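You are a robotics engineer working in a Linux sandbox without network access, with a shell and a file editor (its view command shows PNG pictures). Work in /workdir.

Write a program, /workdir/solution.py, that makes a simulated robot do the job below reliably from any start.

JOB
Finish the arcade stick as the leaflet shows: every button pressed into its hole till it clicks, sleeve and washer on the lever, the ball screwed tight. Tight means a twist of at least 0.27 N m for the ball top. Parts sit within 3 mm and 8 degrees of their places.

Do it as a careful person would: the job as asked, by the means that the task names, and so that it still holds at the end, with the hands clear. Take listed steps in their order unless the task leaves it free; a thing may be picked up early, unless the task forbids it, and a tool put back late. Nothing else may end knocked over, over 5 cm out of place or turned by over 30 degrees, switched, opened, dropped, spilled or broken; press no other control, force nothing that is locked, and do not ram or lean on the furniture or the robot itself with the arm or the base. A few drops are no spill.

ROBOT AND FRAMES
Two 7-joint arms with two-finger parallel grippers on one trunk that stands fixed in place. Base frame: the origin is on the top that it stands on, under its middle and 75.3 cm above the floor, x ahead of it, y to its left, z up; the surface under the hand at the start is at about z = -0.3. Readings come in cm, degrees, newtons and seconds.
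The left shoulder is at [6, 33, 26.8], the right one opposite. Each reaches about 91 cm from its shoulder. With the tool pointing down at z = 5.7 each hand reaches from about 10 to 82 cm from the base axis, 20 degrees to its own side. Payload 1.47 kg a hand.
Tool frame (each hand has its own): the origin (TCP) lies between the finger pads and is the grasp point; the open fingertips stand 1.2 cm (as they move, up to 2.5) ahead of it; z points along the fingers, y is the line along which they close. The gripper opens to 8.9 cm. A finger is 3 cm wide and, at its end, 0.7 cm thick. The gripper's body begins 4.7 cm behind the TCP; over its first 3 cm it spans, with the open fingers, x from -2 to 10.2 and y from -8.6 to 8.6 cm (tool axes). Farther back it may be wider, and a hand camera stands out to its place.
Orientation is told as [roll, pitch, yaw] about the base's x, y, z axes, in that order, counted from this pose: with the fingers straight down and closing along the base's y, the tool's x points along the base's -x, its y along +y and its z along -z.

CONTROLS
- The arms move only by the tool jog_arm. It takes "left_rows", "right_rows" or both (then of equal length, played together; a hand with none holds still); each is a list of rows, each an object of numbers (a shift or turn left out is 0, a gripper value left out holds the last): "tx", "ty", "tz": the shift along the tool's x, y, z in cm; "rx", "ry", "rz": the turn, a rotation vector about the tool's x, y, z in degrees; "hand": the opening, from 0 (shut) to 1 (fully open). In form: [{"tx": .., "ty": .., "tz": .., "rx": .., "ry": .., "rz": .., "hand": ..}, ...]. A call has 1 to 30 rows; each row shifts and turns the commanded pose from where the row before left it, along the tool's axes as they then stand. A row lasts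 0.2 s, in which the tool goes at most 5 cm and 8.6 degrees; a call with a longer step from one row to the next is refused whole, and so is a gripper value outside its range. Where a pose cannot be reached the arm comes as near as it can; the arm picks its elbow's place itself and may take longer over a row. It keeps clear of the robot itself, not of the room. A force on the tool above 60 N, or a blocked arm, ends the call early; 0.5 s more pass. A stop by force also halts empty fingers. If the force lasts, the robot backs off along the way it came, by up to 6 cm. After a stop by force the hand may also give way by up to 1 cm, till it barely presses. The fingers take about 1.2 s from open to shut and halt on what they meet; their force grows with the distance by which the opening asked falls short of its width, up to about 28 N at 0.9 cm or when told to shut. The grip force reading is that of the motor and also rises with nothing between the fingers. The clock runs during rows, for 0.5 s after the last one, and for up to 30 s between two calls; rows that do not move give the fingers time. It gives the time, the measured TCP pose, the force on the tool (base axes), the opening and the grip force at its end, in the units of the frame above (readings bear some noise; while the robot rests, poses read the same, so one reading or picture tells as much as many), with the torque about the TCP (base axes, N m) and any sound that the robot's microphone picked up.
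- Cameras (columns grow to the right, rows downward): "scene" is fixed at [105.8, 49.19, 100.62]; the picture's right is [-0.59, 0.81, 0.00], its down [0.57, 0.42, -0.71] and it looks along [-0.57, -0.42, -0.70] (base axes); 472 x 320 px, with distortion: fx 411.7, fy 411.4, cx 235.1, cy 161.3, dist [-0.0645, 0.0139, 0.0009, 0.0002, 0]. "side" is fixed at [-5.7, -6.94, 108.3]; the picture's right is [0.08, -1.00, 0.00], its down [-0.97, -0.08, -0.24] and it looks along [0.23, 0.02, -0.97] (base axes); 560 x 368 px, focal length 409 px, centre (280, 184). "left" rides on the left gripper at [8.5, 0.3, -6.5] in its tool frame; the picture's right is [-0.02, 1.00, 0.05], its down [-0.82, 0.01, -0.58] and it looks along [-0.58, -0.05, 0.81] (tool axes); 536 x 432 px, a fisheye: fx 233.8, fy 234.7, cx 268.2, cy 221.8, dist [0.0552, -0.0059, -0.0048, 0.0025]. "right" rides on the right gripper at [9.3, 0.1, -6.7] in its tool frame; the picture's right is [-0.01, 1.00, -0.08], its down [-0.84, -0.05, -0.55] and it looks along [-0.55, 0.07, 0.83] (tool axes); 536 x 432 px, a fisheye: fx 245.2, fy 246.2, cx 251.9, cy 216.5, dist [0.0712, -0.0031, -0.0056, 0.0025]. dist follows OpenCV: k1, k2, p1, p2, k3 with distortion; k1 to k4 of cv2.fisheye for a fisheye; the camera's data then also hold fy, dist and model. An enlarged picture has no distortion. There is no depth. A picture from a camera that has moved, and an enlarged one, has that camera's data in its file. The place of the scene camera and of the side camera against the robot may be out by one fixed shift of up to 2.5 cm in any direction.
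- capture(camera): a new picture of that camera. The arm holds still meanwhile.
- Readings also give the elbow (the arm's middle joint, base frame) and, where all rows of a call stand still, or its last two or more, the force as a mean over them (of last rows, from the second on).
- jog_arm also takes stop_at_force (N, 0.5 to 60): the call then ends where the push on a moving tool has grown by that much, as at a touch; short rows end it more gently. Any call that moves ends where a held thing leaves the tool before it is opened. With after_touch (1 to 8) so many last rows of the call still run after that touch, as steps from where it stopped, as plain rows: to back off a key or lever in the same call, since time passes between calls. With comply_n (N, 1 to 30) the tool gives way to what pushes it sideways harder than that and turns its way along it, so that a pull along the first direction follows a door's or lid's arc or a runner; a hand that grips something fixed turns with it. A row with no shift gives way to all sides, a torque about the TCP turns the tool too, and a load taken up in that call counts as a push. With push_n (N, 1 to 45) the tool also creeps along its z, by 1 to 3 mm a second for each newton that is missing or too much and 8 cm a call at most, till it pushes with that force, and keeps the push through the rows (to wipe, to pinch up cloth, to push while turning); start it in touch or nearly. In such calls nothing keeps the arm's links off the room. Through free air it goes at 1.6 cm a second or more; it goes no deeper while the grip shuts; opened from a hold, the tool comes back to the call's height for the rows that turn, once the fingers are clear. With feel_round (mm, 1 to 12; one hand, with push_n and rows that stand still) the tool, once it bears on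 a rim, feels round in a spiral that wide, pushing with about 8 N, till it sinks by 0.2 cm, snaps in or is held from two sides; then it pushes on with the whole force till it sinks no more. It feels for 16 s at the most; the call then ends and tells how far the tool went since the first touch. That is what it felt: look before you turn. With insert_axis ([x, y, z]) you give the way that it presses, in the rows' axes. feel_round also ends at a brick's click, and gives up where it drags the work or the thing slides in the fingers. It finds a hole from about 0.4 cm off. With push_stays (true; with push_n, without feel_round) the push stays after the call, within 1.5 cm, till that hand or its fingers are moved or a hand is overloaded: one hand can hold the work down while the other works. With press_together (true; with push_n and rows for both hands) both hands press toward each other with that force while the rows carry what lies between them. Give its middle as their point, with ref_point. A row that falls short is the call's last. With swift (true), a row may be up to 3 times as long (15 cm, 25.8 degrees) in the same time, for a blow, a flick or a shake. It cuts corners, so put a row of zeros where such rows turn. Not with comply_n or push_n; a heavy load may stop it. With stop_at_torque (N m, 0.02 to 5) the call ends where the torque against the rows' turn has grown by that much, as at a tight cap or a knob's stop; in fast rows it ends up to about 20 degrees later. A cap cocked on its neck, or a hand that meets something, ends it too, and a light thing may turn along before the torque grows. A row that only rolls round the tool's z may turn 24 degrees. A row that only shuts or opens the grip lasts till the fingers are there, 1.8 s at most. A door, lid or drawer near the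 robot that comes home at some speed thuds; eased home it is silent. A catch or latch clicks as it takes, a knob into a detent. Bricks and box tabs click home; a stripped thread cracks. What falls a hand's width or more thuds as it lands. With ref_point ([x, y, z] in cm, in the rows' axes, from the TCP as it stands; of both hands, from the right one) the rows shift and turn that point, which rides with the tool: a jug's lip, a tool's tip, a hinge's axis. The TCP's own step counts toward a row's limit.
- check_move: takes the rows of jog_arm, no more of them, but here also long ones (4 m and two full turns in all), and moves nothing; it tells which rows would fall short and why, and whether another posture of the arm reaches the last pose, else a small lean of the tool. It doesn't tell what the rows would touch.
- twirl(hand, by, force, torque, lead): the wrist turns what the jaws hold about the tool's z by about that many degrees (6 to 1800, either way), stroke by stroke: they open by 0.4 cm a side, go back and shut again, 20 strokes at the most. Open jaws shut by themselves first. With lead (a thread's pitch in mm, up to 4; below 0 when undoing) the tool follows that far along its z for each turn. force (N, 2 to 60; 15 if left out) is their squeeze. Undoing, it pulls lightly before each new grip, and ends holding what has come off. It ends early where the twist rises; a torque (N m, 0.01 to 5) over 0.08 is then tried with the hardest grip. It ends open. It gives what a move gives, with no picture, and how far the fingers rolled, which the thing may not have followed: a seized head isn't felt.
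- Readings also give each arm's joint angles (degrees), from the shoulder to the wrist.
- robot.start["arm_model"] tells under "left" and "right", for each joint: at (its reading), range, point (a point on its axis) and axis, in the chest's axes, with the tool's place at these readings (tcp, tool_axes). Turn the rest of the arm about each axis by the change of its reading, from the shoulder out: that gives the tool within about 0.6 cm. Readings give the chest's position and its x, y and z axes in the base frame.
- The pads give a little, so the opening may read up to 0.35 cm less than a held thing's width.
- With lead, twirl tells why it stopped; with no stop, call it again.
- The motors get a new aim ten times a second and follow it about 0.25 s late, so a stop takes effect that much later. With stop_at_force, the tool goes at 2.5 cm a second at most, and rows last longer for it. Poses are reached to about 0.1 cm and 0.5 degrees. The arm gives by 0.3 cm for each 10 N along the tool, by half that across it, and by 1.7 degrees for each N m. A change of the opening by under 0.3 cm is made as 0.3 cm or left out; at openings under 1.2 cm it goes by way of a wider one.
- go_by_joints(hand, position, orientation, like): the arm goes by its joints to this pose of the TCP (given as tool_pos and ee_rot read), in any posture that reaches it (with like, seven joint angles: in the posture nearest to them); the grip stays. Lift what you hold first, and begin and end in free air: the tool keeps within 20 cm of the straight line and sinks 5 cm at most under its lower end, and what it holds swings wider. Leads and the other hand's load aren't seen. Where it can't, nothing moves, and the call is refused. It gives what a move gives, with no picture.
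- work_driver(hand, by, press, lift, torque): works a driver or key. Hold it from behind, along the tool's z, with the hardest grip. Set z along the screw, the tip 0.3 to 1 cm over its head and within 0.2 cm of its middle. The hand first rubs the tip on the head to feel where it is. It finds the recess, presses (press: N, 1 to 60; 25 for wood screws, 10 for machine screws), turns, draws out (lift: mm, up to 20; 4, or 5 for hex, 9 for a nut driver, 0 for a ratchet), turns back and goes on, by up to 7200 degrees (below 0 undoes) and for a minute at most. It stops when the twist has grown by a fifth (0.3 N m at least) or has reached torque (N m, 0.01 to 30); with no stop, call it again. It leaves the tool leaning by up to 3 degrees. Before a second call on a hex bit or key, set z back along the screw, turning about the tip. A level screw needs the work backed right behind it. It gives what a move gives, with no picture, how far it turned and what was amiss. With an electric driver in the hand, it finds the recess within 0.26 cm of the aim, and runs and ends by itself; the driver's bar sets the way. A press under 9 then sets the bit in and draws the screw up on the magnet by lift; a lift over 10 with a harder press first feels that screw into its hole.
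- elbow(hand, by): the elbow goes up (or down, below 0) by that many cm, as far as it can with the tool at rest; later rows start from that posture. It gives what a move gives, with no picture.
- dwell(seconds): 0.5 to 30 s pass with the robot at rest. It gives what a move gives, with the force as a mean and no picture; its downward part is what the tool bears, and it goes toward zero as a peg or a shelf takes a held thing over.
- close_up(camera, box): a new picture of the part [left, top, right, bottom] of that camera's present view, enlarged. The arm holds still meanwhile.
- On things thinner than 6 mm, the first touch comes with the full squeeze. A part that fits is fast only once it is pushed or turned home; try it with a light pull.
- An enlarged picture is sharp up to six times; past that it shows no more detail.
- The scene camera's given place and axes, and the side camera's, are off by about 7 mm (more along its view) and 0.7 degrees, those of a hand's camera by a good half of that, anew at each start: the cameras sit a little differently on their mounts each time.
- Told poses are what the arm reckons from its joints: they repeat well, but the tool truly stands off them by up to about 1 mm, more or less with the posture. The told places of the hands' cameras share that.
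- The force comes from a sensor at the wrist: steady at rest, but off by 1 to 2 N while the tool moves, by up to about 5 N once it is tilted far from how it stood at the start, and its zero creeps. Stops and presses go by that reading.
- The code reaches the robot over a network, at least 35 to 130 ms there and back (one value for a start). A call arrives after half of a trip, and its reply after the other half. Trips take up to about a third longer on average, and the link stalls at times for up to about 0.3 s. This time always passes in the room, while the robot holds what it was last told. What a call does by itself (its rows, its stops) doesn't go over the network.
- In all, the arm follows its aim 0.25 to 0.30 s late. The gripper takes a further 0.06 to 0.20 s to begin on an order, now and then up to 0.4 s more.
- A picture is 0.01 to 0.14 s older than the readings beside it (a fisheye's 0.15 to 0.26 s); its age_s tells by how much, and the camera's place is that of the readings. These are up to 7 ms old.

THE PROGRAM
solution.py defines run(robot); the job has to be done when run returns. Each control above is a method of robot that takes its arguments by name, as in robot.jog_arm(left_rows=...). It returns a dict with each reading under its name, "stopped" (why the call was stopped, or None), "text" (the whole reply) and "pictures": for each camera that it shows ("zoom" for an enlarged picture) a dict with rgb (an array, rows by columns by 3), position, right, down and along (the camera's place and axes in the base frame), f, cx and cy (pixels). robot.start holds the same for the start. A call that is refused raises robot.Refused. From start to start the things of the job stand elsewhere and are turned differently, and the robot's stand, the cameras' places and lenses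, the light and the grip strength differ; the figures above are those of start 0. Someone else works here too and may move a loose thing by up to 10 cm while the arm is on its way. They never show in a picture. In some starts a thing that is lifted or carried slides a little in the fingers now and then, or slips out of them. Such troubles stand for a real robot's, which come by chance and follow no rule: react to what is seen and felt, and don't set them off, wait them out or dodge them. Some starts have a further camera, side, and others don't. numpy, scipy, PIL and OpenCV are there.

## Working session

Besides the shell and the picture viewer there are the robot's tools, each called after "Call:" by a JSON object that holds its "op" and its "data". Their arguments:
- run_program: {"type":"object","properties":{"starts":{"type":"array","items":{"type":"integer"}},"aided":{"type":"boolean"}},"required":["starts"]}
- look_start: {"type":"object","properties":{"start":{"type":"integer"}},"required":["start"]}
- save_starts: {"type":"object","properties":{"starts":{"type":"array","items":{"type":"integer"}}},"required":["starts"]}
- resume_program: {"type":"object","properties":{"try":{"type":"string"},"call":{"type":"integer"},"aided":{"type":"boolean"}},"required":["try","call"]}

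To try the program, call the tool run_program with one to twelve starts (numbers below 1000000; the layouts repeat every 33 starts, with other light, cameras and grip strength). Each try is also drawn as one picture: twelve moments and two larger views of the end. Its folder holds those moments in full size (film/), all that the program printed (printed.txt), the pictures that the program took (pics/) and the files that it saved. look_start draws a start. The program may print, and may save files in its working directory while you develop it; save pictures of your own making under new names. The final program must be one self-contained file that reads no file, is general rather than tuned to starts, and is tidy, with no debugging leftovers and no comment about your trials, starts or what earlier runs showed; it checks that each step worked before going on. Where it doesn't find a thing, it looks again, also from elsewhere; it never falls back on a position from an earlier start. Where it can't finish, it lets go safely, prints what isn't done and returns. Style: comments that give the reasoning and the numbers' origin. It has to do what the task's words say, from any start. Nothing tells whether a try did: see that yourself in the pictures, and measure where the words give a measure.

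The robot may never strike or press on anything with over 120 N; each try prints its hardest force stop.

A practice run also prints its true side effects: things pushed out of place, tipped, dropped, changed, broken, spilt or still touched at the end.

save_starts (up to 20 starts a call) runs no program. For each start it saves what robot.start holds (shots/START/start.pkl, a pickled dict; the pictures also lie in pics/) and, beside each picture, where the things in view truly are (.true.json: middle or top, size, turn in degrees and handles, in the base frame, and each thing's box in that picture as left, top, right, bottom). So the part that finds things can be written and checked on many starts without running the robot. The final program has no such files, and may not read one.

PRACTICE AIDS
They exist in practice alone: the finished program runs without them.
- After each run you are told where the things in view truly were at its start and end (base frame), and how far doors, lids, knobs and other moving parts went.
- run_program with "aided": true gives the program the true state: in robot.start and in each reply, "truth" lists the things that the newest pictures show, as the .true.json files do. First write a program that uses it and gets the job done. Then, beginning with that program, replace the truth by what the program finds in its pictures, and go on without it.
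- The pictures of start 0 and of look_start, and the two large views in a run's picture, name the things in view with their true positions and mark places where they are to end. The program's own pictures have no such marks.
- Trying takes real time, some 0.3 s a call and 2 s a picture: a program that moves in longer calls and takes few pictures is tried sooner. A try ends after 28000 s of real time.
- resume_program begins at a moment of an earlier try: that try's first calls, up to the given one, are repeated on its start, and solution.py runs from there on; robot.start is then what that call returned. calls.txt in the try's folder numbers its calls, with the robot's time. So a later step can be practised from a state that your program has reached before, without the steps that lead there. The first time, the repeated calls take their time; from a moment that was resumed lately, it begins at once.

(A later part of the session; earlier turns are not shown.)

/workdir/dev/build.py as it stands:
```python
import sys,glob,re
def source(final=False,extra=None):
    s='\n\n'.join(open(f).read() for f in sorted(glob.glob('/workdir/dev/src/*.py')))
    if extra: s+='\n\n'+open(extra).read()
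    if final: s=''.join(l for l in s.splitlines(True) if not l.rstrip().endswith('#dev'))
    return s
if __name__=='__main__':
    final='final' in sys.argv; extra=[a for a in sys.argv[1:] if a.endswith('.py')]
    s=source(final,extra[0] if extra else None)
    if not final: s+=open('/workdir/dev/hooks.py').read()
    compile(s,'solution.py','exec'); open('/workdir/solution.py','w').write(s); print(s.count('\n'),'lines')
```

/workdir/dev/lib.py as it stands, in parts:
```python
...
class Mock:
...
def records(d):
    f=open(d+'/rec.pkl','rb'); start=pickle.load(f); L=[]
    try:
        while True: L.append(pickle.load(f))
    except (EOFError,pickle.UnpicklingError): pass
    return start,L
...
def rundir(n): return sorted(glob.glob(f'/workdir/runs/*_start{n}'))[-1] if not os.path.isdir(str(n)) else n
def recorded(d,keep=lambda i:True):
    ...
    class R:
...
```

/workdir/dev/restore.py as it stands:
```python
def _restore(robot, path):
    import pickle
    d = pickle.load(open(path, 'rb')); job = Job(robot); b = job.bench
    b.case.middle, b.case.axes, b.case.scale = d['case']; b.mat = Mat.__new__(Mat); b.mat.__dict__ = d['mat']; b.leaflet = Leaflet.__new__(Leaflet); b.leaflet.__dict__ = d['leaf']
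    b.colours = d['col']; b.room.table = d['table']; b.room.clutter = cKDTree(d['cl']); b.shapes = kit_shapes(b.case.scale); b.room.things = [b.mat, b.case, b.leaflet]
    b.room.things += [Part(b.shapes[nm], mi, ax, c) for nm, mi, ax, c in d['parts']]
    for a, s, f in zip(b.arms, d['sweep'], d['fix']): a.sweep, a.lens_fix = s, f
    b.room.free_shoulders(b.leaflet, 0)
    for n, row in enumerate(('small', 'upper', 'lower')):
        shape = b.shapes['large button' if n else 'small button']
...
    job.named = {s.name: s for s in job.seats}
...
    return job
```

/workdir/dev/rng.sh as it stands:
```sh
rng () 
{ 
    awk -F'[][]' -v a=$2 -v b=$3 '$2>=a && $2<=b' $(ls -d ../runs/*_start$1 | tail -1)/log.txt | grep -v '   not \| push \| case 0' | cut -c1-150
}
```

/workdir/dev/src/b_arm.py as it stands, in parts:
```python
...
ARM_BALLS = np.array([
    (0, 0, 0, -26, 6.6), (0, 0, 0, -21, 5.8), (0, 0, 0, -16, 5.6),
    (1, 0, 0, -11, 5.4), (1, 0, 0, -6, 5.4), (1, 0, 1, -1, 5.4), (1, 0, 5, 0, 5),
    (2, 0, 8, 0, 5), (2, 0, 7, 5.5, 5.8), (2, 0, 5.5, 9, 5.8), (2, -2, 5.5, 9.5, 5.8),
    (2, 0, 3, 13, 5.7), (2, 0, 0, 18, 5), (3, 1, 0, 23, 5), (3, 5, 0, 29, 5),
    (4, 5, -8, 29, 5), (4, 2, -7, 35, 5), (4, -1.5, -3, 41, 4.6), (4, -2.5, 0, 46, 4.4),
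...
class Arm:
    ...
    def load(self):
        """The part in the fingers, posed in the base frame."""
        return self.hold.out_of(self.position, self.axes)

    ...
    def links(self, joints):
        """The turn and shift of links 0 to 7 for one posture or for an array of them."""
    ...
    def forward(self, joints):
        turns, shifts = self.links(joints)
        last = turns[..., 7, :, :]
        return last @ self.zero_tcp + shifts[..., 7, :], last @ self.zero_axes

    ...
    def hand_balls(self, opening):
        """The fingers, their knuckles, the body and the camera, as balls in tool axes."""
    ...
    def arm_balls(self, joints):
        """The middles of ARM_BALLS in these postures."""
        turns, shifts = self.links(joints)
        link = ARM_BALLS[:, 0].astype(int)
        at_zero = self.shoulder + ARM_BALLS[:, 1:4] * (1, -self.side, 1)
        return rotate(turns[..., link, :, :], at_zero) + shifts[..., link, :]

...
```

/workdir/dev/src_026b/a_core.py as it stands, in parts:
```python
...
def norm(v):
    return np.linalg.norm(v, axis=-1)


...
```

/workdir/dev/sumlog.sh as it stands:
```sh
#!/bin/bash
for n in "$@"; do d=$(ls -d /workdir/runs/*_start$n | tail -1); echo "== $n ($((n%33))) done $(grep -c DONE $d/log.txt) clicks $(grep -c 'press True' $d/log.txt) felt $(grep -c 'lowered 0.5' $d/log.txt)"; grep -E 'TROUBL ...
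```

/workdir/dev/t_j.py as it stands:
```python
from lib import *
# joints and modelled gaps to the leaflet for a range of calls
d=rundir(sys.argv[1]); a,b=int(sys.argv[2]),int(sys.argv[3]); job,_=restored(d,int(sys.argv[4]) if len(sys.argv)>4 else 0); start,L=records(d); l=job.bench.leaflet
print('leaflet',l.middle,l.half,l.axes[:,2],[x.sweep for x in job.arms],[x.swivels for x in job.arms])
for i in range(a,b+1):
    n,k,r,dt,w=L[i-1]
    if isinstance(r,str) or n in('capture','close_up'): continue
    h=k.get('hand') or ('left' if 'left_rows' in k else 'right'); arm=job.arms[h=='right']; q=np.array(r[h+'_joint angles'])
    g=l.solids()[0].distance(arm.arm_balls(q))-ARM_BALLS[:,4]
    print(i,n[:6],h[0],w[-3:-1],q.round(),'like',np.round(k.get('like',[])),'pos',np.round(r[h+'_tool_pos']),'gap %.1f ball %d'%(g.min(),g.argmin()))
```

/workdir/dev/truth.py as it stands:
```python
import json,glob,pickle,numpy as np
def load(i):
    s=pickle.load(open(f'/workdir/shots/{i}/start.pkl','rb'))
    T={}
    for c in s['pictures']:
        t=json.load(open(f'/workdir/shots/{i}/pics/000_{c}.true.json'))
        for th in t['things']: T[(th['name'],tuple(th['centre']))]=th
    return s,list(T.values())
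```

```bash
cd /workdir/dev; . ./rng.sh; rng 3011 100 200 | cut -c1-170; grep -n '15\.[0-9]*, -[34]' ../runs/031_start3011/log.txt | cut -c1-170; python3 t_j.py 3011 584 605; grep '\[593\]' ../runs/031_start3011/log.txt; cat ../runs/031_start3011/printed.txt | tail -40 | cut -c1-250
```

```text
[149] calibrated 20 0.83 [42.22, -24.5, 5.06] 1.02 [-0.01, -0.05, -0.17, 0.35, 0.18, -0.41] [-0.21, 0.67, -0.27, -0.09, -0.01, -0.51]
[149] mat 0.39 [43.72, -25.7, 0.61] 58.5
[149] leaflet 7092 5327 [21.52, -6.31, 13.17] [21.56, 15.6] [0.68, -0.53, 0.5]
[149] plan 0.79 0.41 [9.9, -10.2, -0.0]
[149] sweep left -62.3 [-120.0, 120.0] 14.46 -52.0
[149] sweep right -12.3 [-120.0, 120.0] 1.42 12.0
[149] found 0 large button [46.28, -49.42, 1.91] 0.0 0.76 0.35 [155.0, 106.0, 19.0]
[149] found 0 large button [73.25, -11.57, 0.94] 0.0 0.73 0.38 [173.0, 117.0, 27.0]
[149] found 0 large button [59.76, -10.09, 1.91] 0.0 0.71 0.31 [32.0, 65.0, 110.0]
[149] found 0 large button [29.39, -50.29, 1.91] 0.0 0.7 0.2 [20.0, 55.0, 102.0]
[149] found 0 large button [48.46, -5.67, 1.91] 0.0 0.69 0.2 [136.0, 32.0, 52.0]
[149] found 0 small button [30.99, -35.23, 1.91] 0.0 0.68 0.4 [136.0, 53.0, 33.0]
[149] found 0 small button [55.37, -14.26, 1.91] 0.0 0.68 0.42 [156.0, 142.0, 130.0]
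[149] found 0 small button [53.36, -29.98, 1.91] 0.0 0.68 0.34 [147.0, 136.0, 127.0]
[149] found 0 washer [46.97, 0.06, 1.84] 0.0 0.66 0.31 [72.0, 64.0, 57.0]
[149] found 0 large button [15.15, -38.67, 0.94] 0.0 0.65 0.23 [28.0, 82.0, 29.0]
[149] found 1 small button [46.02, 13.35, 0.9] 82.6 0.71 0.28 [159.0, 62.0, 35.0]
[149] found 1 large button [33.57, -61.74, 1.21] 81.1 0.63 0.19 [114.0, 24.0, 46.0]
[149] CLOSER large button [15.13, -49.49, 1.22] 0.61
[158] found 2 large button [15.25, -49.62, 1.39] 28.82 0.61 0.07 [19.0, 60.0, 19.0]
[158] CLOSER ball [60.87, -26.87, 2.21] 0.56
[167] thread 0.0 [0.0, 0.0, 1.0]
[167] found 0 ball [60.87, -26.76, 2.23] 0.0 0.89 0.66 [121.0, 18.0, 38.0]
[167] CLOSER sleeve [66.99, -22.67, 0.56] 0.5
[176] found 0 sleeve [66.93, -22.49, 0.78] 0.0 0.55 0.55 [86.0, 79.0, 73.0]
[196] touched [-0.23, -0.25]
[196] recalibrated -0.24 [42.22, -24.56, 4.82] 101.76 [0.06, -0.04, 0.07, 0.22, 0.24, -0.36] [-0.12, 0.35, 0.12, 0.13, 0.15, -0.57]
[196] PICK small button left [55.37, -14.26, 1.67] 0.0 lam 0.0 cost 1.03
[200] hover 0.69 [-0.02, -0.1, 0.02] hue 0 
20:[149] found 0 large button [15.15, -38.67, 0.94] 0.0 0.65 0.23 [28.0, 82.0, 29.0]
22:[149]    not 0 large button [15.11, -49.53, 1.11] 20.59 0.53
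28:[149]    not 2 large button [15.13, -49.49, 1.22] 22.26 0.61
33:[149] CLOSER large button [15.13, -49.49, 1.22] 0.61
34:[158]    not 0 large button [15.22, -49.62, 1.01] 27.85 0.55
35:[158]    not 0 ball [15.27, -49.6, 1.02] 0.0 0.54
36:[158]    not 1 ball [15.27, -49.6, 1.02] 0.0 0.54
37:[158] found 2 large button [15.25, -49.62, 1.39] 28.82 0.61 0.07 [19.0, 60.0, 19.0]
144:[418] PICK large button right [15.25, -49.62, 1.14] 28.82 lam 7.5 cost 4.17
207:[556] PICK large button right [15.15, -38.67, 0.7] 0.0 lam 30.0 cost 7.11
210:[571] found 0 large button [15.14, -38.73, 0.7] 0.0 0.72 0.72 [30.0, 83.0, 34.0]
211:[571] PICK large button right [15.14, -38.73, 0.7] 0.0 lam 30.0 cost 7.11
214:[584] found 0 large button [15.16, -38.75, 0.7] 0.0 0.74 0.74 [29.0, 81.0, 33.0]
215:[584] PICK large button right [15.16, -38.75, 0.7] 0.0 lam 30.0 cost 10.22
leaflet [21.52 -6.31 12.93] [21.56 15.6 ] [ 0.68 -0.53  0.5 ] [array([-120.,  120.]), array([-120.,  120.])] [[0], [0, 28]]
585 go_by_ r ['travel', 'swing'] [-14. -36. -25. 172. -11.  72.  14.] like [-14. -36. -26. 171. -11.  72.  15.] pos [ 16. -39.   8.] gap 2.5 ball 0
586 jog_ar r ['glide', 'jog'] [-15. -36. -26. 172. -11.  72.  14.] like [] pos [ 15. -39.   8.] gap 2.5 ball 0
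588 jog_ar r ['glide', 'jog'] [ -8. -32. -23. 172. -14.  69.   6.] like [] pos [ 15. -39.   7.] gap 2.4 ball 7
589 jog_ar r ['glide', 'jog'] [ -8. -32. -23. 172. -14.  69.   6.] like [] pos [ 15. -39.   7.] gap 2.4 ball 7
590 jog_ar r ['glide', 'jog'] [ -8. -32. -23. 172. -14.  69.   6.] like [] pos [ 15. -39.   7.] gap 2.4 ball 7
591 jog_ar r ['feel', 'jog'] [ -6. -21. -25. 174. -14.  57.   5.] like [] pos [ 15. -39.   3.] gap 2.3 ball 7
592 jog_ar r ['set_opening', 'jog'] [ -6. -22. -25. 174. -14.  57.   5.] like [] pos [ 15. -39.   3.] gap 2.3 ball 7
593 jog_ar r ['glide', 'jog'] [ -7. -25. -24. 174. -14.  61.   6.] like [] pos [ 15. -39.   5.] gap 2.3 ball 7
594 dwell r ['recover', 'empty_hands'] [ -7. -25. -24. 174. -14.  61.   6.] like [] pos [ 15. -39.   5.] gap 2.3 ball 7
595 jog_ar r ['glide', 'jog'] [ -7. -25. -24. 174. -14.  61.   6.] like [] pos [ 15. -39.   5.] gap 2.3 ball 7
596 dwell r ['recover', 'empty_hands'] [ -7. -25. -24. 174. -14.  61.   6.] like [] pos [ 15. -39.   5.] gap 2.3 ball 7
597 jog_ar r ['glide', 'jog'] [ -7. -25. -24. 174. -14.  61.   6.] like [] pos [ 15. -39.   5.] gap 2.3 ball 7
598 dwell r ['recover', 'empty_hands'] [ -7. -25. -24. 174. -14.  61.   6.] like [] pos [ 15. -39.   5.] gap 2.3 ball 7
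599 jog_ar r ['glide', 'jog'] [ -7. -25. -24. 174. -14.  61.   6.] like [] pos [ 15. -39.   5.] gap 2.3 ball 7
600 dwell r ['run', 'empty_hands'] [ -7. -25. -24. 174. -14.  61.   6.] like [] pos [ 15. -39.   5.] gap 2.3 ball 7
601 jog_ar r ['glide', 'jog'] [ -7. -25. -24. 174. -14.  61.   6.] like [] pos [ 15. -39.   5.] gap 2.3 ball 7
603 go_by_ r ['swing', 'swing'] [-36. -23. -12. 114.  -7.  96.   3.] like [-36. -23. -12. 114.  -7.  96.   3.] pos [ 25. -59.  37.] gap 2.5 ball 0
604 go_by_ r ['swing', 'swing'] [-62. -20.  -1.  54.  -1. 130.   1.] like [-65. -20.   0.  55.   0. 130.   0.] pos [ 15. -53.  67.] gap 2.5 ball 0
605 jog_ar r ['glide', 'jog'] [-62. -20.  -1.  55.  -1. 130.   1.] like [] pos [ 15. -53.  67.] gap 2.5 ball 0
[593]   < jog_arm 1018.6  ["right hand out of reach, approached as far as the arm can: row 2 (row 2: the arm would meet the robot's body; short by 1.2 cm and 0.0 degrees)"]
[593] TROUBLE lower button 4 the right hand fell 3.7 cm short of its aim
Stopped at lower button 4: the right hand fell 5.0 cm short of its aim.  Not done: lower button 4, sleeve, washer, ball.
```

```bash
cd /workdir/dev; cat src/j_plan.py
```

```text
# ------------------------------------------------------------------------------------ grips
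# A hold is a part's pose in the tool's frame.  The fingers close square to the part's axis, or
# along it.  Holds differ in the lean about the closing line and in where on the pads the part lies.

STROKE = 170  # the ball is screwed on in strokes of this many degrees
HOVER = 5.0  # the hand comes down and leaves by this much, which clears the lever's top
# How far behind the fingertips a part's waist may lie, best first.  A deep hold is the safer, but
# the fingertips have to stay over the table, and over the buttons next to a hole.
DEPTHS = {'button': (0.8, 0.45), 'sleeve': (0.4, 0.0), 'washer': (0.55, 0.3), 'ball': (0.9, 0.55)}
# Tilts to put a part down at while it is being turned over.  A small button stays on the edges of
# its cap and flange; a large one has to be so far round that it falls on its side.
PART_WAY = {'small button': (137, 180), 'large button': (100, 180), 'ball': (105,)}

# An aim is a pose of the tool that has a hold at a target.  joints are those HOVER back along way.
Aim = collections.namedtuple('Aim', 'cost arm hold target position axes way joints opening')


def nearest(aims):
    """The cheapest aim, counting the way there, or None."""
    def cost(aim):
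        way = 0 if is_over(aim) else 0.5 + np.abs(aim.joints - aim.arm.joints).max() / 90
        return aim.cost + way + norm(aim.position - aim.arm.position) / 20

    return min(aims, key=cost, default=None)


def is_over(aim, shift=2.5, twist=25):
    """Whether the hand hovers so near to an aim that it can glide straight down to it."""
    arm = aim.arm
    # Another place for the elbow is worth a move, unless the robot has just declined to take it.
    swivel = min(abs(aim.joints[0] - joints[0]) for joints in (arm.joints, arm.asked))
    return (norm(aim.position + HOVER * aim.way - arm.position) < shift
            and norm(turn_vector(arm.axes.T @ aim.axes)) < twist and swivel < 15)


def lean_cost(degrees):
    return degrees / 12 + (degrees / 27) ** 2


@functools.cache
def holds(shape):
    """All holds of a shape, each with a cost for lying off the best place on the pads."""
    found, asides = [], (0, 0.7, -0.7, 1.1, -1.1)  # a pad reaches 1.5 cm to either side
    for lean in np.arange(-180, 180, 7.5):
        axis = turn([0, lean, 0]) @ -UP
        for (rank, depth), aside in itertools.product(enumerate(DEPTHS[shape.kind]), asides):
            waist = np.array([aside, 0, fingertip(2 * shape.radius) - depth])
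            if depth > 0 or abs(axis[2]) > 0.6:  # level with the tips, half of it must reach inside
                found.append((rank + 4 * aside ** 2, Part(shape, waist - shape.waist * axis, axis)))
    if shape.kind in ('button', 'sleeve'):  # by its ends, if it has rolled up to a wall
        for end, aside, depth in itertools.product((90, -90), (0, 1.1, -1.1), (0.6, 0.2, -0.1)):
            middle = np.array([aside, 0, fingertip(shape.height) - depth])
            found.append((12 + abs(aside) - 10 * depth, Part(shape, middle, heading(end))))
    return found


class Planner:
    """Chooses the arm, the hold and the tool's poses that take a part where it has to go."""

    def __init__(self, bench):
        self.bench, self.room = bench, bench.room
        self.shunned = []  # aims that led to trouble; a new try had better differ from them

    def aims(self, arm, hold, target, moving=None):
        """The free poses of the tool, round the target's axis, that have the hold there."""
        spins = heading(np.arange(0, 360, 10.0)) @ axes_from(target.axis, UP + 1e-6 * heading(0)).T
        axes = axes_from(target.axis, spins) @ axes_along(hold.axis).T
        axes = axes[(angle(axes[..., 2], -UP) < 95) & (np.abs(axes[:, 2, 1]) < 0.71)]
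        if not len(axes):
            return []
        swivel, axes = np.repeat(arm.swivels, len(axes)), np.vstack([axes] * len(arm.swivels))
        position, way = target.middle - axes @ hold.middle, unit(across(UP, axes[..., 1]))
        stages = position + np.array([0, 1.5, HOVER])[:, None, None] * way
        joints, slack = arm.inverse(stages, axes, swivel)
        slack = np.where(np.ptp(joints, axis=0).max(axis=1) < 40, slack.min(axis=0), -1)
        cost = lean_cost(angle(axes[..., 2], -UP)) + np.maximum(25 - slack, 0) / 8 + swivel / 28
        for bad in self.shunned:
            if bad.arm is arm:
                cost += np.maximum(3 - np.abs(joints[2] - bad.joints).max(axis=1) / 30, 0)
        # The fingers stand 0.6 cm off each side, or half of that where there is no more room.
        left, found = np.flatnonzero(slack > 6), []
        for extra, opening in enumerate(hold.width + np.array([1.2, 0.6]) if hold.shape else [0]):
            if not len(left):
                break
            of_hand, of_arm = self.room.gaps(arm, joints[:, left].reshape(-1, 7),
                                             arm.hand_balls(opening), (moving, *self.room.arms))
            gaps = np.c_[of_hand, of_arm].reshape(len(stages), len(left), -1).min(axis=0)
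            fingers, body = gaps[:, :FINGERS].min(axis=1), gaps[:, FINGERS:].min(axis=1)
            tight = extra + 5 * np.maximum(0.5 - fingers, 0) + 2 * np.maximum(2 - body, 0)
            free = (fingers > 0.12) & (body > 0.4)
            found += [Aim(cost[i] + more, arm, hold, target, position[i], axes[i], way[i],
                          joints[-1, i], opening) for i, more in zip(left[free], tight[free])]
            left = left[(fingers < 0.35) & (fingers > -0.2) & (body > 0.1)]
        return found

    def places(self, arm, hold, goal, moving=None):
        """The aims that have a hold at a goal, which is a seat or a pose that the part lies in."""
        def heading_cost(aim):
            if goal.shape.kind == 'ball':  # its strokes belong in the middle of the wrist's range
                return abs(aim.joints[6] - arm.side * STROKE / 2) / 25
            # With the camera over the case, it sees most of the panel.
            return angle(aim.axes[:, 0], self.bench.case.middle - goal.pose(0).foot) / 70

        if isinstance(goal, Part):
            ends = [goal, Part(goal.shape, goal.middle, -goal.axis)][:1 + goal.shape.two_way]
            aims = [aim for end in ends for aim in self.aims(arm, hold, end, moving)]
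            # The camera has to see the part from above it, to measure it.
            eyes = [aim.position + HOVER * aim.way + aim.axes @ arm.eye for aim in aims]
            hidden = ~self.bench.in_sight(goal.middle, np.reshape(eyes, (-1, 3)))
            return [aim._replace(cost=aim.cost + more) for aim, more in zip(aims, 6 * hidden)]
        for rank, height in enumerate(goal.releases if goal.takes(hold) else ()):
            aims = self.aims(arm, hold, goal.pose(height), moving)
            if aims:
                return [aim._replace(cost=aim.cost + 1.5 * rank + heading_cost(aim))
                        for aim in aims]
        return []

    def presses(self, arm, point, leans):
        """The aims that have the shut fingertips 0.5 cm over a point.

        They lean about the tool's x, which keeps the tips' edge level.  From 60 cm out, an arm
        yields too much to press well.
        """
        tips = [Part(None, fingertip(0) * UP, turn([lean, 0, 0]) @ -UP) for lean in leans]
        strain = max(norm(across(point - arm.shoulder, UP)) - 60, 0) / 1.5
        return [aim._replace(cost=aim.cost + strain)
                for tip in tips for aim in self.aims(arm, tip, Part(None, point + 0.5 * UP))]

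    def rests(self, shape, tilt, moving=None):
        """Poses in which a part can be put down, at the freest spots of the mat."""
        mat, case = self.bench.mat, self.bench.case
        spots = grid(np.append(mat.middle[:2], case.foot), mat.axes, mat.half - 4, 1).reshape(-1, 3)
        free = self.room.distance(spots + 2 * UP, (moving, mat), floor=False)
        reach = np.array([norm(across(spots - arm.shoulder, UP)) for arm in self.room.arms])
        # Each arm works best from 30 to 60 cm out; spots are sought for each, and for both.
        strain = np.maximum(np.abs(reach - 45) - 15, 0) / 3
        room = np.minimum(free, 8) + np.minimum(mat.inset(spots), 8) / 2
        merits = room - [strain.max(axis=0), *strain]
        merits[:, free < shape.radius + 1.5] = -np.inf
        found = []
        for merit in [*merits] * 2:
            if np.isfinite(merit.max()):
                spot = spots[merit.argmax()]
                merits[:, norm(spots - spot) < 7] = -np.inf
                found += [Part(shape, spot + shape.depth(axis) * UP, axis)
                          for axis in directions([tilt], 45)]
        return found

    def transfer(self, start, goal, places):
        """The pick of the cheapest way from a part's pose to a goal in one hold, or None."""
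        def leans(hold):
            return np.abs(180 - hold.tilt - np.array([start.tilt, getattr(goal, 'tilt', 0)]))

        best, least = None, np.inf
        bounds = [(cost + lean_cost(leans(hold)).sum(), cost, hold)
                  for cost, hold in holds(start.shape) if leans(hold).max() < 95]
        for bound, cost, hold in sorted(bounds, key=lambda item: item[0]):
            if bound > least - 1.5:  # what little is left to gain isn't worth the search
                break
            for arm in self.room.arms:
                picks = places(arm, hold, start)
                ends = picks and places(arm, hold, goal)
                for pick, end in itertools.product(picks, ends):
                    total = (cost + pick.cost + np.abs(pick.joints - arm.joints).max() / 180
                             + end.cost + np.abs(end.joints - pick.joints).max() / 120)
                    if total < least:
                        best, least = pick, total
        return best

    def plan(self, part, seat):
        """The first pick on a part's way to its seat, and where that takes it; or None.

        A part that lies badly, or out of reach of the arms that reach the seat, is put down on the
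        way: upright if that can be done, else first on its side.  One that is upside down is before
        that turned part way, and may first have to go where the hand can lean that far.
        """
        @functools.cache
        def first_move(start, stops):
            pick = self.transfer(start, seat, places)
            if pick:
                return pick, seat
            for more in range(stops):
                for rest in rests(tilts[more]):
                    pick = self.transfer(start, rest, places)
                    if pick and first_move(rest, more):
                        return pick, rest
            return None

        places = functools.cache(lambda arm, hold, goal: self.places(arm, hold, goal, part))
        rests = functools.cache(lambda tilt: self.rests(part.shape, tilt, part))
        tilts = (0, LYING[part.shape.kind])
        if part.tilt > 100:
            tilts += PART_WAY.get(part.shape.name, ())
        # Flat on the mat, the washer would be too thin to be pinched up again.
        return first_move(part, 0 if part.shape.kind == 'washer' else len(tilts))
```

```bash
cd /workdir/dev; export OMP_NUM_THREADS=1; cat lib.py; grep -l "meet the robot" ../runs/*/log.txt; grep -h "meet the robot" ../runs/*/log.txt | cut -c1-200 | head -20
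```

```text
import sys,time,pickle,glob,os; sys.path.insert(0,'/workdir/dev')
import build,linecache
from truth import load; from mont import mont
def module(extra=None):
    src=build.source(extra=extra); fn='/tmp/sol_%d.py'%os.getpid(); linecache.cache[fn]=(len(src),None,src.splitlines(True),fn); return compile(src,fn,'exec')
exec(module(os.environ.get('EXTRA')))
np.set_printoptions(precision=2,suppress=True,linewidth=170)
VERB=[True]
def _log(*a):
    if VERB[0]: print(*[np.round(np.float64(x),2).tolist() if isinstance(x,(np.ndarray,float,np.floating)) else x for x in a])
class Mock:
    class Refused(Exception): pass
    def __init__(s,i):
        s.start,T=load(i); s.start['truth']=T; s.st=dict(s.start); s.A={n:Arm(s,n,s.st) for n in('left','right')}; s.n=[]
    def capture(s,camera): return s.start
    def close_up(s,camera,box): s.n.append('z'); return None
    def put(s,n,q):
        p,R=s.A[n].forward(q); s.st[n+'_tool_pos']=p; s.st[n+'_ee_rot']=Rotation.from_matrix(R@FINGERS_DOWN).as_euler('xyz',degrees=True); s.st[n+'_joint angles']=q
        return dict(s.st,stopped=None,text='')
    def go_by_joints(s,hand,position,orientation,like): s.n.append('g'); return s.put(hand,np.array(like))
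    def jog_arm(s,**k):
        n='left' if 'left_rows' in k else 'right'; a=s.A[n]; p,R=a.position,a.axes; s.n.append('j')
        for w in k[n+'_rows']:
            p=p+R@[w.get(x,0) for x in('tx','ty','tz')]; R=R@turn([w.get(x,0) for x in('rx','ry','rz')])
            if 'hand' in w: s.st[n+'_grip_width']=w['hand']*8.9
        return s.put(n,a.inverse(p,R)[0])
def records(d):
    f=open(d+'/rec.pkl','rb'); start=pickle.load(f); L=[]
    try:
        while True: L.append(pickle.load(f))
    except (EOFError,pickle.UnpicklingError): pass
    return start,L
def decode(r): return dict(r,pictures={c:dict(p,rgb=cv2.imdecode(p['rgb'],1)) for c,p in r['pictures'].items()})
def rundir(n): return sorted(glob.glob(f'/workdir/runs/*_start{n}'))[-1] if not os.path.isdir(str(n)) else n
def recorded(d,keep=lambda i:True):
    start,L=records(rundir(d)); st=dict(start)
    class R:
        def capture(s,camera): return decode([l for l in L if l[0]=='capture' and l[1]['camera']==camera][0][2])
    R.start=start; A={n:Arm(R(),n,st) for n in('left','right')}; V=[]
    for i,(name,k,r,dt,where) in enumerate(L):
        if isinstance(r,str): continue
        if name in('capture','close_up'):
            if i<2 or not keep(i+1): continue
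            v=View(A[k['camera']],list(decode(r)['pictures'].values())[0],np.vstack([a.balls() for a in A.values()])); v.call=i+1; v.truth=r.get('truth'); v.where=where; v.tool=v.arm.position,v.arm.axes,v.arm.opening; V.append(v)
        else: st.update(r)
    return start,list(A.values()),V
def bgr(v,gain=1): return np.clip(v.image[...,::-1]/16.*gain,0,255).astype('u1').copy()
def dots(im,uv,col=(0,255,0),r=1,k=1):
    for u in uv.reshape(-1,2):
        if np.abs(u).max()<5000: cv2.circle(im,(int(((u[0]+.5)*k-.5)*16),int(((u[1]+.5)*k-.5)*16)),int(r*16),col,-1,cv2.LINE_AA,4)
    return im
def kind(t):
    n=t['name']; return 'small' if 'small' in n else 'large' if 'large' in n else 'sleeve' if 'sleeve' in n else 'washer' if 'washer' in n else 'ball' if 'ball' in n else 'case'
def crop(v,p,parts=(),half=2.6,px=200,gain=1.2):
    fr=axes_from(p-v.eye,-UP+1e-3); st=2*half/px; g=grid(p,fr,(half,half),st); im=np.clip(v.colours(g)[...,::-1]*gain,0,255).astype('u1').copy(); im[~v.shows(g),1]//=2
    for q in parts:
        P=q.middle+q.shape.outline_from(v.eye-q.middle,q.axis)[0]; r=(P-v.eye)@fr; dots(im,r[:,:2]/r[:,2:]*norm(p-v.eye)/st+g.shape[0]//2,(255,255,0),.8)
    return im
def _true(*a): return ''
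def _dump(*a): pass
def restored(d,state,keep=lambda i:False):
    d=rundir(d); start,arms,V=recorded(d,keep); ns=dict(globals()); exec(open('/workdir/dev/restore.py').read(),ns)
    v0=VERB[0]; VERB[0]=False; job=ns['_restore'](arms[0].robot,f'{d}/state{state}.pkl' if state else sorted(glob.glob(d+'/state*.pkl'),key=lambda s:int(s.split('state')[-1][:-4]))[0]); VERB[0]=v0
    for v in V: v.arm=job.arms[v.arm.name=='right']; v.correct(v.arm.lens_fix)
    return job,V
../runs/031_start3011/log.txt
[593]   < jog_arm 1018.6  ["right hand out of reach, approached as far as the arm can: row 2 (row 2: the arm would meet the robot's body; short by 1.2 cm and 0.0 degrees)"]
[595]   < jog_arm 1021.2  ["right hand out of reach, approached as far as the arm can: row 1 (row 1: the arm would meet the robot's body; short by 1.3 cm and 0.0 degrees)"]
[597]   < jog_arm 1023.8  ["right hand out of reach, approached as far as the arm can: row 1 (row 1: the arm would meet the robot's body; short by 1.3 cm and 0.0 degrees)"]
[599]   < jog_arm 1026.3  ["right hand out of reach, approached as far as the arm can: row 1 (row 1: the arm would meet the robot's body; short by 1.3 cm and 0.0 degrees)"]
[601]   < jog_arm 1028.9  ["right hand out of reach, approached as far as the arm can: row 1 (row 1: the arm would meet the robot's body; short by 1.3 cm and 0.0 degrees)"]
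```

```bash
cd /workdir/dev; N=30 ./sumlog.sh 3008 3004 3029 59 3016 3005 3013 3024 3032 3033 3026; grep -l leant ../runs/031*/log.txt
```

```text
== 3008 (5) done 15 clicks 12 felt 7
[153] CLOSER ball [36.07, 45.57, 1.55] 0.57
[190] REPLAN
[207] PUT [59.16, -3.42, 2.18] 137.0 3.85
[227] PUT [59.16, -3.42, 2.0] 84.0 10.47
[246] PUT [59.16, -3.42, 2.06] 0.0 14.71
[628] TROUBLE sleeve it is not in the fingers
[637] CLOSER sleeve [57.62, 36.34, 1.27] 0.6
[658] SLID 0.71 [0.4, 0.01, -0.35] 5.52 
[733] twirl TIGHT 26.0 2 [62.92, 7.48, 10.66] [27.0, 36.0, -4.0, 86.0, 2.0, 57.0, 76.0]
[738] real 2364.04 cpu 323.3
== 3004 (1) done 15 clicks 12 felt 2
[367] PUT [54.53, -2.82, 1.88] 84.0 0.16
[387] PUT [54.53, -2.82, 1.66] 0.0 9.96
[616] twirl TIGHT 51.0 2 [51.52, 21.46, 10.69] [6.0, 10.0, 8.0, 126.0, -2.0, 44.0, 58.0]
[622] real 1659.03 cpu 111.03
== 3029 (26) done 15 clicks 12 felt 4
[148] CLOSER ball [52.2, 1.68, 2.39] 0.57
[337] REPLAN
[640] twirl TIGHT 51.0 2 [39.07, -26.67, 10.72] [12.0, -14.0, -1.0, 154.0, -1.0, 40.0, -56.0]
[646] real 1775.32 cpu 87.97
== 59 (26) done 15 clicks 12 felt 6
[148] CLOSER ball [52.17, 1.74, 2.45] 0.53
[613] twirl TIGHT 51.0 2 [38.66, -26.67, 10.78] [12.0, -15.0, -0.0, 155.0, -1.0, 40.0, -56.0]
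[619] real 1689.77 cpu 83.84
== 3016 (13) done 15 clicks 12 felt 5
[153] CLOSER ball [29.29, 57.72, 2.51] 0.61
[575] twirl TIGHT 46.0 2 [49.13, 28.29, 11.26] [-1.0, 3.0, 7.0, 134.0, -0.0, 43.0, 80.0]
[581] real 1623.88 cpu 79.69
== 3005 (2) done 15 clicks 12 felt 3
[149] CLOSER small button [33.92, -30.3, 0.69] 0.61
[402] REFUSED go_by_joints it found no way there; nothing moved
[489] TROUBLE lower button 4 it is no longer where it was seen
[573] REFUSED go_by_joints it found no way there; nothing moved
[620] twirl TIGHT 127.0 3 [53.45, -7.3, 10.07] [29.0, 38.0, 15.0, 87.0, -11.0, 57.0, 4.0]
[625] real 1687.05 cpu 105.09
== 3013 (10) done 15 clicks 12 felt 9
[147] CLOSER ball [54.39, 1.06, 1.75] 0.6
[310] PUT [50.47, -7.62, 1.69] 84.0 2.42
[328] PUT [50.47, -7.62, 1.46] 0.0 6.53
[531] SLID 0.77 [0.04, 0.0, -0.04] 6.51 
[670] twirl TIGHT 83.0 3 [42.95, -16.34, 10.54] [19.0, -1.0, 5.0, 140.0, -1.0, 41.0, 11.0]
[676] real 2036.5 cpu 124.94
== 3024 (21) done 15 clicks 12 felt 5
[359] PUT [52.08, 30.58, 2.05] 0.0 14.94
[629] twirl TIGHT 10.0 2 [51.86, -3.09, 10.7] [35.0, 29.0, 4.0, 98.0, -2.0, 54.0, 65.0]
[634] real 1878.73 cpu 107.04
== 3032 (29) done 15 clicks 12 felt 5
[204] TROUBLE small button 2 it is no longer where it was seen
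[217] REFUSED go_by_joints it found no way there; nothing moved
[340] PUT [37.69, -22.42, 2.1] 84.0 0.58
[360] PUT [37.69, -22.42, 1.88] 0.0 11.32
[405] PUT [36.88, -15.19, 2.04] 84.0 1.18
[419] PUT [36.88, -15.19, 2.04] 84.0 1.78
[438] PUT [36.88, -15.19, 2.04] 84.0 1.87
[453] PUT [36.88, -15.19, 1.83] 0.0 17.46
[713] twirl TIGHT 45.0 2 [51.46, -8.37, 10.53] [13.0, 18.0, 16.0, 116.0, -6.0, 46.0, -51.0]
[719] real 2245.6 cpu 242.54
== 3033 (30) done 15 clicks 12 felt 4
[150] CLOSER washer [41.74, 34.05, 1.93] 0.61
[161] CLOSER small button [53.79, 31.69, 1.97] 0.57
[170] CLOSER large button [58.31, 35.09, 2.53] 0.48
[179] CLOSER large button [40.87, 46.13, 1.49] 0.46
[188] CLOSER large button [47.17, 14.69, 6.55] 0.45
[197] CLOSER small button [73.48, 26.21, 1.22] 0.43
[206] COMB [91.65, -26.57, 1.35] ['small button', 'large button', 'washer']
[217] CLOSER large button [78.45, -24.74, 2.45] 0.38
[226] COMB [78.89, 60.87, 1.35] ['small button', 'large button']
[237] COMB [39.37, -14.43, 1.35] ['small button', 'large button']
[248] COMB [26.46, 56.51, 1.35] ['small button', 'large button']
[259] COMB [60.54, -34.04, 1.35] ['small button', 'large button']
[270] COMB [44.98, -37.77, 1.35] ['small button', 'large button']
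[294] TROUBLE the case is no longer where it was seen
[428] CLOSER ball [47.15, -4.75, 2.55] 0.6
[658] PUT [57.18, -6.47, 2.35] 84.0 4.17
[675] PUT [57.18, -6.47, 2.13] 0.0 9.96
[907] twirl TIGHT 30.0 2 [57.96, 9.16, 10.82] [25.0, 27.0, -0.0, 102.0, 0.0, 52.0, 67.0]
[912] real 2390.23 cpu 231.97
== 3026 (23) done 15 clicks 12 felt 5
[145] CLOSER ball [68.91, 42.99, 1.3] 0.59
[626] twirl TIGHT 82.0 3 [55.35, 0.61, 10.29] [19.0, 32.0, 18.0, 96.0, -12.0, 54.0, -17.0]
[632] real 1750.21 cpu 77.16
```

```bash
cd /workdir/dev; export OMP_NUM_THREADS=1; cat > /tmp/t.py <<'E'
from lib import *
start,arms,V=recorded(3011,lambda i:False)
arm=arms[1]; print(arm.limits)
s,L=records(rundir(3011))
for c in (585,588,591,593):
    r=L[c-1][2]; q=np.array(r['right_joint angles']); p,R=arm.forward(q)
    hand=arm.hand_balls(r['right_grip_width']); links=arm.arm_balls(q)
    M=np.vstack([p+hand[:,:3]@R.T,links]); rad=np.append(hand[:,3],ARM_BALLS[:,4]); lk=np.append(np.full(len(hand),7),ARM_BALLS[:,0])
    out=[]
    for i,b in enumerate(ARM_BALLS):
        if b[0]>4: continue
        some=lk>=max(b[0]+3,5); d=norm(M-links[i])-rad-b[4]; d[~some]=99; j=d.argmin(); out.append((round(d[j],1),i,int(b[0]),j-len(hand),int(lk[j])))
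    print(c,q,p,sorted(out)[:4]); print('   pole',(norm((M-(-3,0,0))[:,:2])-rad-3.5).min(), 'elbow',r['right_elbow'], 'z axis',R[:,2],'x',R[:,0])
E
PYTHONPATH=. python3 /tmp/t.py
cat > /tmp/t2.py <<'E'
import pickle,glob,numpy as np
for d in sorted(glob.glob('/workdir/runs/02[4-9]_*')+glob.glob('/workdir/runs/03*')):
    try: f=open(d+'/rec.pkl','rb')
    except: continue
    pickle.load(f); best=(0,); i=0
    try:
        while True:
            l=pickle.load(f); i+=1; r=l[2]
            if isinstance(r,dict):
                for n in('left','right'):
                    q=r.get(n+'_joint angles')
                    if q is not None and q[3]>best[0]: best=(q[3],i,n,q,r[n+'_tool_pos'])
    except Exception: pass
    if best[0]>166: print(d.split('/')[-1],best)
E
python3 /tmp/t2.py
```

```text
024_start43 (175.7, 604, 'right', [16.8, -36.0, 1.1, 175.7, 1.2, 39.4, 36.3], [27.94, -26.02, 7.9])
024_start59 (169.3, 670, 'right', [1.8, -42.0, 2.1, 169.3, -33.2, 59.5, 141.9], [29.07, -41.52, 14.54])
024_start60 (172.5, 556, 'left', [0.2, -13.5, -0.1, 172.5, -0.1, 21.1, 10.2], [31.37, 32.95, 2.64])
024_start80 (174.5, 449, 'right', [-13.5, -23.6, 4.0, 174.5, -5.0, 43.3, 164.0], [23.33, -37.67, 3.85])
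024_start94 (171.6, 350, 'left', [20.6, -17.7, 0.1, 171.6, -0.2, 26.5, 11.2], [29.87, 23.97, 4.23])
025_start46 (174.0, 191, 'left', [-81.0, -23.1, -2.6, 174.0, 0.9, 44.4, 5.5], [8.62, 50.42, 3.84])
025_start59 (174.5, 327, 'right', [-101.5, -20.5, -3.2, 174.5, 14.0, 54.1, 14.9], [7.06, -45.79, 3.61])
026_start42 (166.4, 156, 'right', [1.3, -53.3, 1.0, 166.4, 14.7, 58.9, 102.0], [31.2, -27.92, 19.28])
026_start45 (166.3, 155, 'right', [-30.5, -22.9, -1.6, 166.3, 61.3, 53.6, -123.3], [35.75, -35.5, 12.03])
026_start51 (167.2, 154, 'left', [-38.0, -31.4, -2.0, 167.2, 54.7, 55.5, -92.3], [34.62, 39.45, 14.65])
026_start52 (166.2, 212, 'right', [-22.2, -61.1, -0.2, 166.2, 37.1, 69.7, -93.8], [31.85, -30.19, 24.25])
026_start64 (170.5, 571, 'left', [19.6, -19.6, -45.8, 170.5, -31.2, 27.0, -156.0], [30.57, 40.39, 3.46])
026_start92 (169.0, 1080, 'right', [-13.3, -40.9, 0.8, 169.0, 41.5, 62.0, -155.7], [30.57, -26.27, 15.21])
029_start3004 (167.2, 464, 'left', [18.1, -11.8, -2.7, 167.2, -1.3, 24.6, -133.2], [33.01, 25.36, 3.97])
029_start3015 (168.9, 174, 'left', [-11.8, -54.7, -26.5, 168.9, -7.1, 50.4, 39.3], [30.63, 44.23, 17.89])
029_start3027 (168.2, 520, 'left', [62.3, -65.2, 1.7, 168.2, -10.9, 50.7, 68.8], [21.37, 8.85, 25.24])
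029_start3029 (174.3, 349, 'right', [-33.4, -22.4, -29.5, 174.3, -29.6, 57.4, -5.3], [8.47, -45.5, 3.38])
029_start3031 (171.9, 353, 'left', [20.7, -18.0, -0.2, 171.9, 0.2, 26.5, 10.2], [29.77, 24.1, 4.19])
029_start92 (174.7, 343, 'right', [-99.0, -20.7, -6.1, 174.7, 12.6, 53.7, -164.1], [7.06, -45.68, 3.55])
031_start3004 (173.7, 552, 'left', [-24.0, -20.3, 0.4, 173.7, -5.3, 34.2, 160.9], [25.23, 42.25, 3.49])
031_start3008 (168.3, 162, 'left', [-26.5, -52.8, 1.3, 168.3, 3.4, 47.5, -123.7], [32.06, 44.82, 19.58])
031_start3011 (174.0, 591, 'right', [-6.5, -21.4, -24.7, 174.0, -13.8, 56.9, 5.1], [15.39, -38.79, 3.46])
031_start3013 (175.4, 574, 'right', [17.8, -35.8, 1.3, 175.4, 1.1, 40.1, 37.7], [27.71, -25.64, 7.92])
031_start3016 (174.6, 493, 'left', [28.8, -27.2, -31.2, 174.6, -21.4, 39.0, -160.6], [26.23, 30.91, 4.11])
031_start3029 (173.9, 342, 'right', [-62.2, -19.4, 0.1, 173.9, -13.6, 54.2, 168.4], [8.45, -45.47, 3.49])
031_start3033 (166.4, 156, 'left', [-49.9, -32.1, -0.5, 166.4, 47.4, 61.4, -95.9], [31.26, 42.61, 14.48])
031_start59 (174.2, 326, 'right', [-101.2, -19.9, -3.5, 174.2, 13.7, 54.2, 14.6], [7.04, -45.72, 3.6])Traceback (most recent call last):
  File "/tmp/t.py", line 1, in <module>
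    from lib import *
  File "/workdir/dev/lib.py", line 3, in <module>
    from truth import load; from mont import mont
                            ^^^^^^^^^^^^^^^^^^^^^
  File "/workdir/dev/mont.py", line 1, in <module>
    import cv2,numpy as np,sys
ModuleNotFoundError: No module named 'cv2'
```

```bash
cd /workdir/dev; export OMP_NUM_THREADS=1; echo $PYTHONPATH; PYTHONPATH=.:$PYTHONPATH python3 /tmp/t.py
```

```text
[[-175.  175.]
 [-116.  118.]
 [-175.  175.]
 [  -3.  181.]
 [-175.  175.]
 [ -95.  178.]
 [-175.  175.]]
585 [-14.2 -35.6 -25.4 171.5 -10.9  72.1  14.4] [ 15.49 -38.94   8.41] [(np.float64(3.1), 1, 0, np.int64(-65), 7), (np.float64(3.8), 2, 0, np.int64(-65), 7), (np.float64(4.2), 0, 0, np.int64(-65), 7), (np.float64(5.0), 4, 1, np.int64(-5), 7)]
   pole 16.837812771263692 elbow [-7.4, -31.89, 53.41] z axis [-0.38  0.32 -0.87] x [ 0.67 -0.55 -0.5 ]
588 [ -7.6 -32.  -22.7 172.5 -13.8  68.8   6.3] [ 15.45 -38.73   7.08] [(np.float64(2.7), 1, 0, np.int64(-46), 7), (np.float64(3.3), 0, 0, np.int64(-46), 7), (np.float64(4.1), 2, 0, np.int64(-46), 7), (np.float64(4.9), 3, 1, np.int64(-5), 7)]
   pole 17.326423037618735 elbow [-5.59, -33.5, 54.21] z axis [-0.46  0.19 -0.87] x [ 0.8  -0.32 -0.5 ]
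591 [ -6.5 -21.4 -24.7 174.  -13.8  56.9   5.1] [ 15.38 -38.77   3.47] [(np.float64(2.0), 0, 0, np.int64(-46), 7), (np.float64(3.3), 1, 0, np.int64(-46), 7), (np.float64(4.9), 2, 0, np.int64(-5), 7), (np.float64(4.9), 3, 1, np.int64(-5), 7)]
   pole 17.67382940892275 elbow [-0.51, -34.53, 55.8] z axis [-0.47  0.19 -0.86] x [ 0.8  -0.32 -0.5 ]
593 [ -7.1 -25.4 -23.9 173.6 -14.   61.2   5.6] [ 15.43 -38.78   4.74] [(np.float64(2.2), 0, 0, np.int64(-46), 7), (np.float64(2.9), 1, 0, np.int64(-46), 7), (np.float64(4.8), 3, 1, np.int64(-5), 7), (np.float64(5.3), 2, 0, np.int64(-44), 7)]
   pole 17.54216804819072 elbow [-2.41, -34.09, 55.29] z axis [-0.47  0.19 -0.87] x [ 0.8  -0.32 -0.5 ]
```

```bash
cd /workdir/dev; cat restore.py; echo -----; tail -20 x1.py; cat ed.py; ls ../runs/031_start3011/*.pkl; git -C /workdir status 2>/dev/null | head -3; sed -n '/def rise/,/^$/p' src/k_job.py
```

```text
def _restore(robot, path):
    import pickle
    d = pickle.load(open(path, 'rb')); job = Job(robot); b = job.bench
    b.case.middle, b.case.axes, b.case.scale = d['case']; b.mat = Mat.__new__(Mat); b.mat.__dict__ = d['mat']; b.leaflet = Leaflet.__new__(Leaflet); b.leaflet.__dict__ = d['leaf']
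    b.colours = d['col']; b.room.table = d['table']; b.room.clutter = cKDTree(d['cl']); b.shapes = kit_shapes(b.case.scale); b.room.things = [b.mat, b.case, b.leaflet]
    b.room.things += [Part(b.shapes[nm], mi, ax, c) for nm, mi, ax, c in d['parts']]
    for a, s, f in zip(b.arms, d['sweep'], d['fix']): a.sweep, a.lens_fix = s, f
    b.room.free_shoulders(b.leaflet, 0)
    for n, row in enumerate(('small', 'upper', 'lower')):
        shape = b.shapes['large button' if n else 'small button']
        job.seats.extend([Seat(f'{row} button {i % 4 + 1}', b.case, shape, HOLES[i], b.colours[i]) for i in range(4 * n, 4 * n + 4)])
    for name in ('sleeve', 'washer', 'ball'): job.seats.extend([Seat(name, b.case, b.shapes[name], LEVER)])
    job.named = {s.name: s for s in job.seats}
    b.case.filled = [job.named[n] for n in d['filled']]; job.done = list(b.case.filled)
    return job
-----
def _restore(robot, path):
    import pickle
    d = pickle.load(open(path, 'rb')); job = Job(robot); b = job.bench
    b.case.middle, b.case.axes, b.case.scale = d['case']; b.mat = Mat.__new__(Mat); b.mat.__dict__ = d['mat']; b.leaflet = Leaflet.__new__(Leaflet); b.leaflet.__dict__ = d['leaf']
    b.colours = d['col']; b.room.table = d['table']; b.room.clutter = cKDTree(d['cl']); b.shapes = kit_shapes(b.case.scale); b.room.things = [b.mat, b.case, b.leaflet]
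    b.room.things += [Part(b.shapes[nm], mi, ax, c) for nm, mi, ax, c in d['parts']]
    for a, s, f in zip(b.arms, d['sweep'], d['fix']): a.sweep, a.lens_fix = s, f
    b.room.free_shoulders(b.leaflet, 0)
    for n, row in enumerate(('small', 'upper', 'lower')):
        shape = b.shapes['large button' if n else 'small button']
        job.seats.extend([Seat(f'{row} button {i % 4 + 1}', b.case, shape, HOLES[i], b.colours[i]) for i in range(4 * n, 4 * n + 4)])
    for name in ('sleeve', 'washer', 'ball'): job.seats.extend([Seat(name, b.case, b.shapes[name], LEVER)])
    job.named = {s.name: s for s in job.seats}
    b.case.filled = [job.named[n] for n in d['filled']]; job.done = list(b.case.filled)
    return job
def run(robot):
    job = _restore(robot, '/workdir/runs/029_start3015/state571.pkl')
    job.arms = job.arms[1:]
    job.press(job.named['lower button 4'])
    job.follow_case(job.arms[0])
def sub(f,a,b,n=1):
    f='/workdir/dev/src/'+[x for x in __import__('os').listdir('/workdir/dev/src') if x.startswith(f+'_')][0] if len(f)==1 else f
    s=open(f).read(); assert s.count(a)>=1,(f,a); assert n==0 or s.count(a)==1,('many',f,a); open(f,'w').write(s.replace(a,b))
def cut(f,a,b,new):
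    """replace from a up to (not including) b; b=None: to the end"""
    f='/workdir/dev/src/'+[x for x in __import__('os').listdir('/workdir/dev/src') if x.startswith(f+'_')][0] if len(f)==1 else f
    s=open(f).read(); assert s.count(a)==1,(s.count(a),f,a); i=s.index(a); j=len(s) if b is None else s.index(b,i+1); open(f,'w').write(s[:i]+new+s[j:])
../runs/031_start3011/rec.pkl
../runs/031_start3011/state196.pkl
../runs/031_start3011/state323.pkl
../runs/031_start3011/state561.pkl
../runs/031_start3011/state574.pkl
../runs/031_start3011/state593.pkl
../runs/031_start3011/state595.pkl
../runs/031_start3011/state597.pkl
../runs/031_start3011/state599.pkl
    def rise(arm, way=UP):
        arm.glide(arm.position + HOVER * way, pace=0.3, within=1)
```

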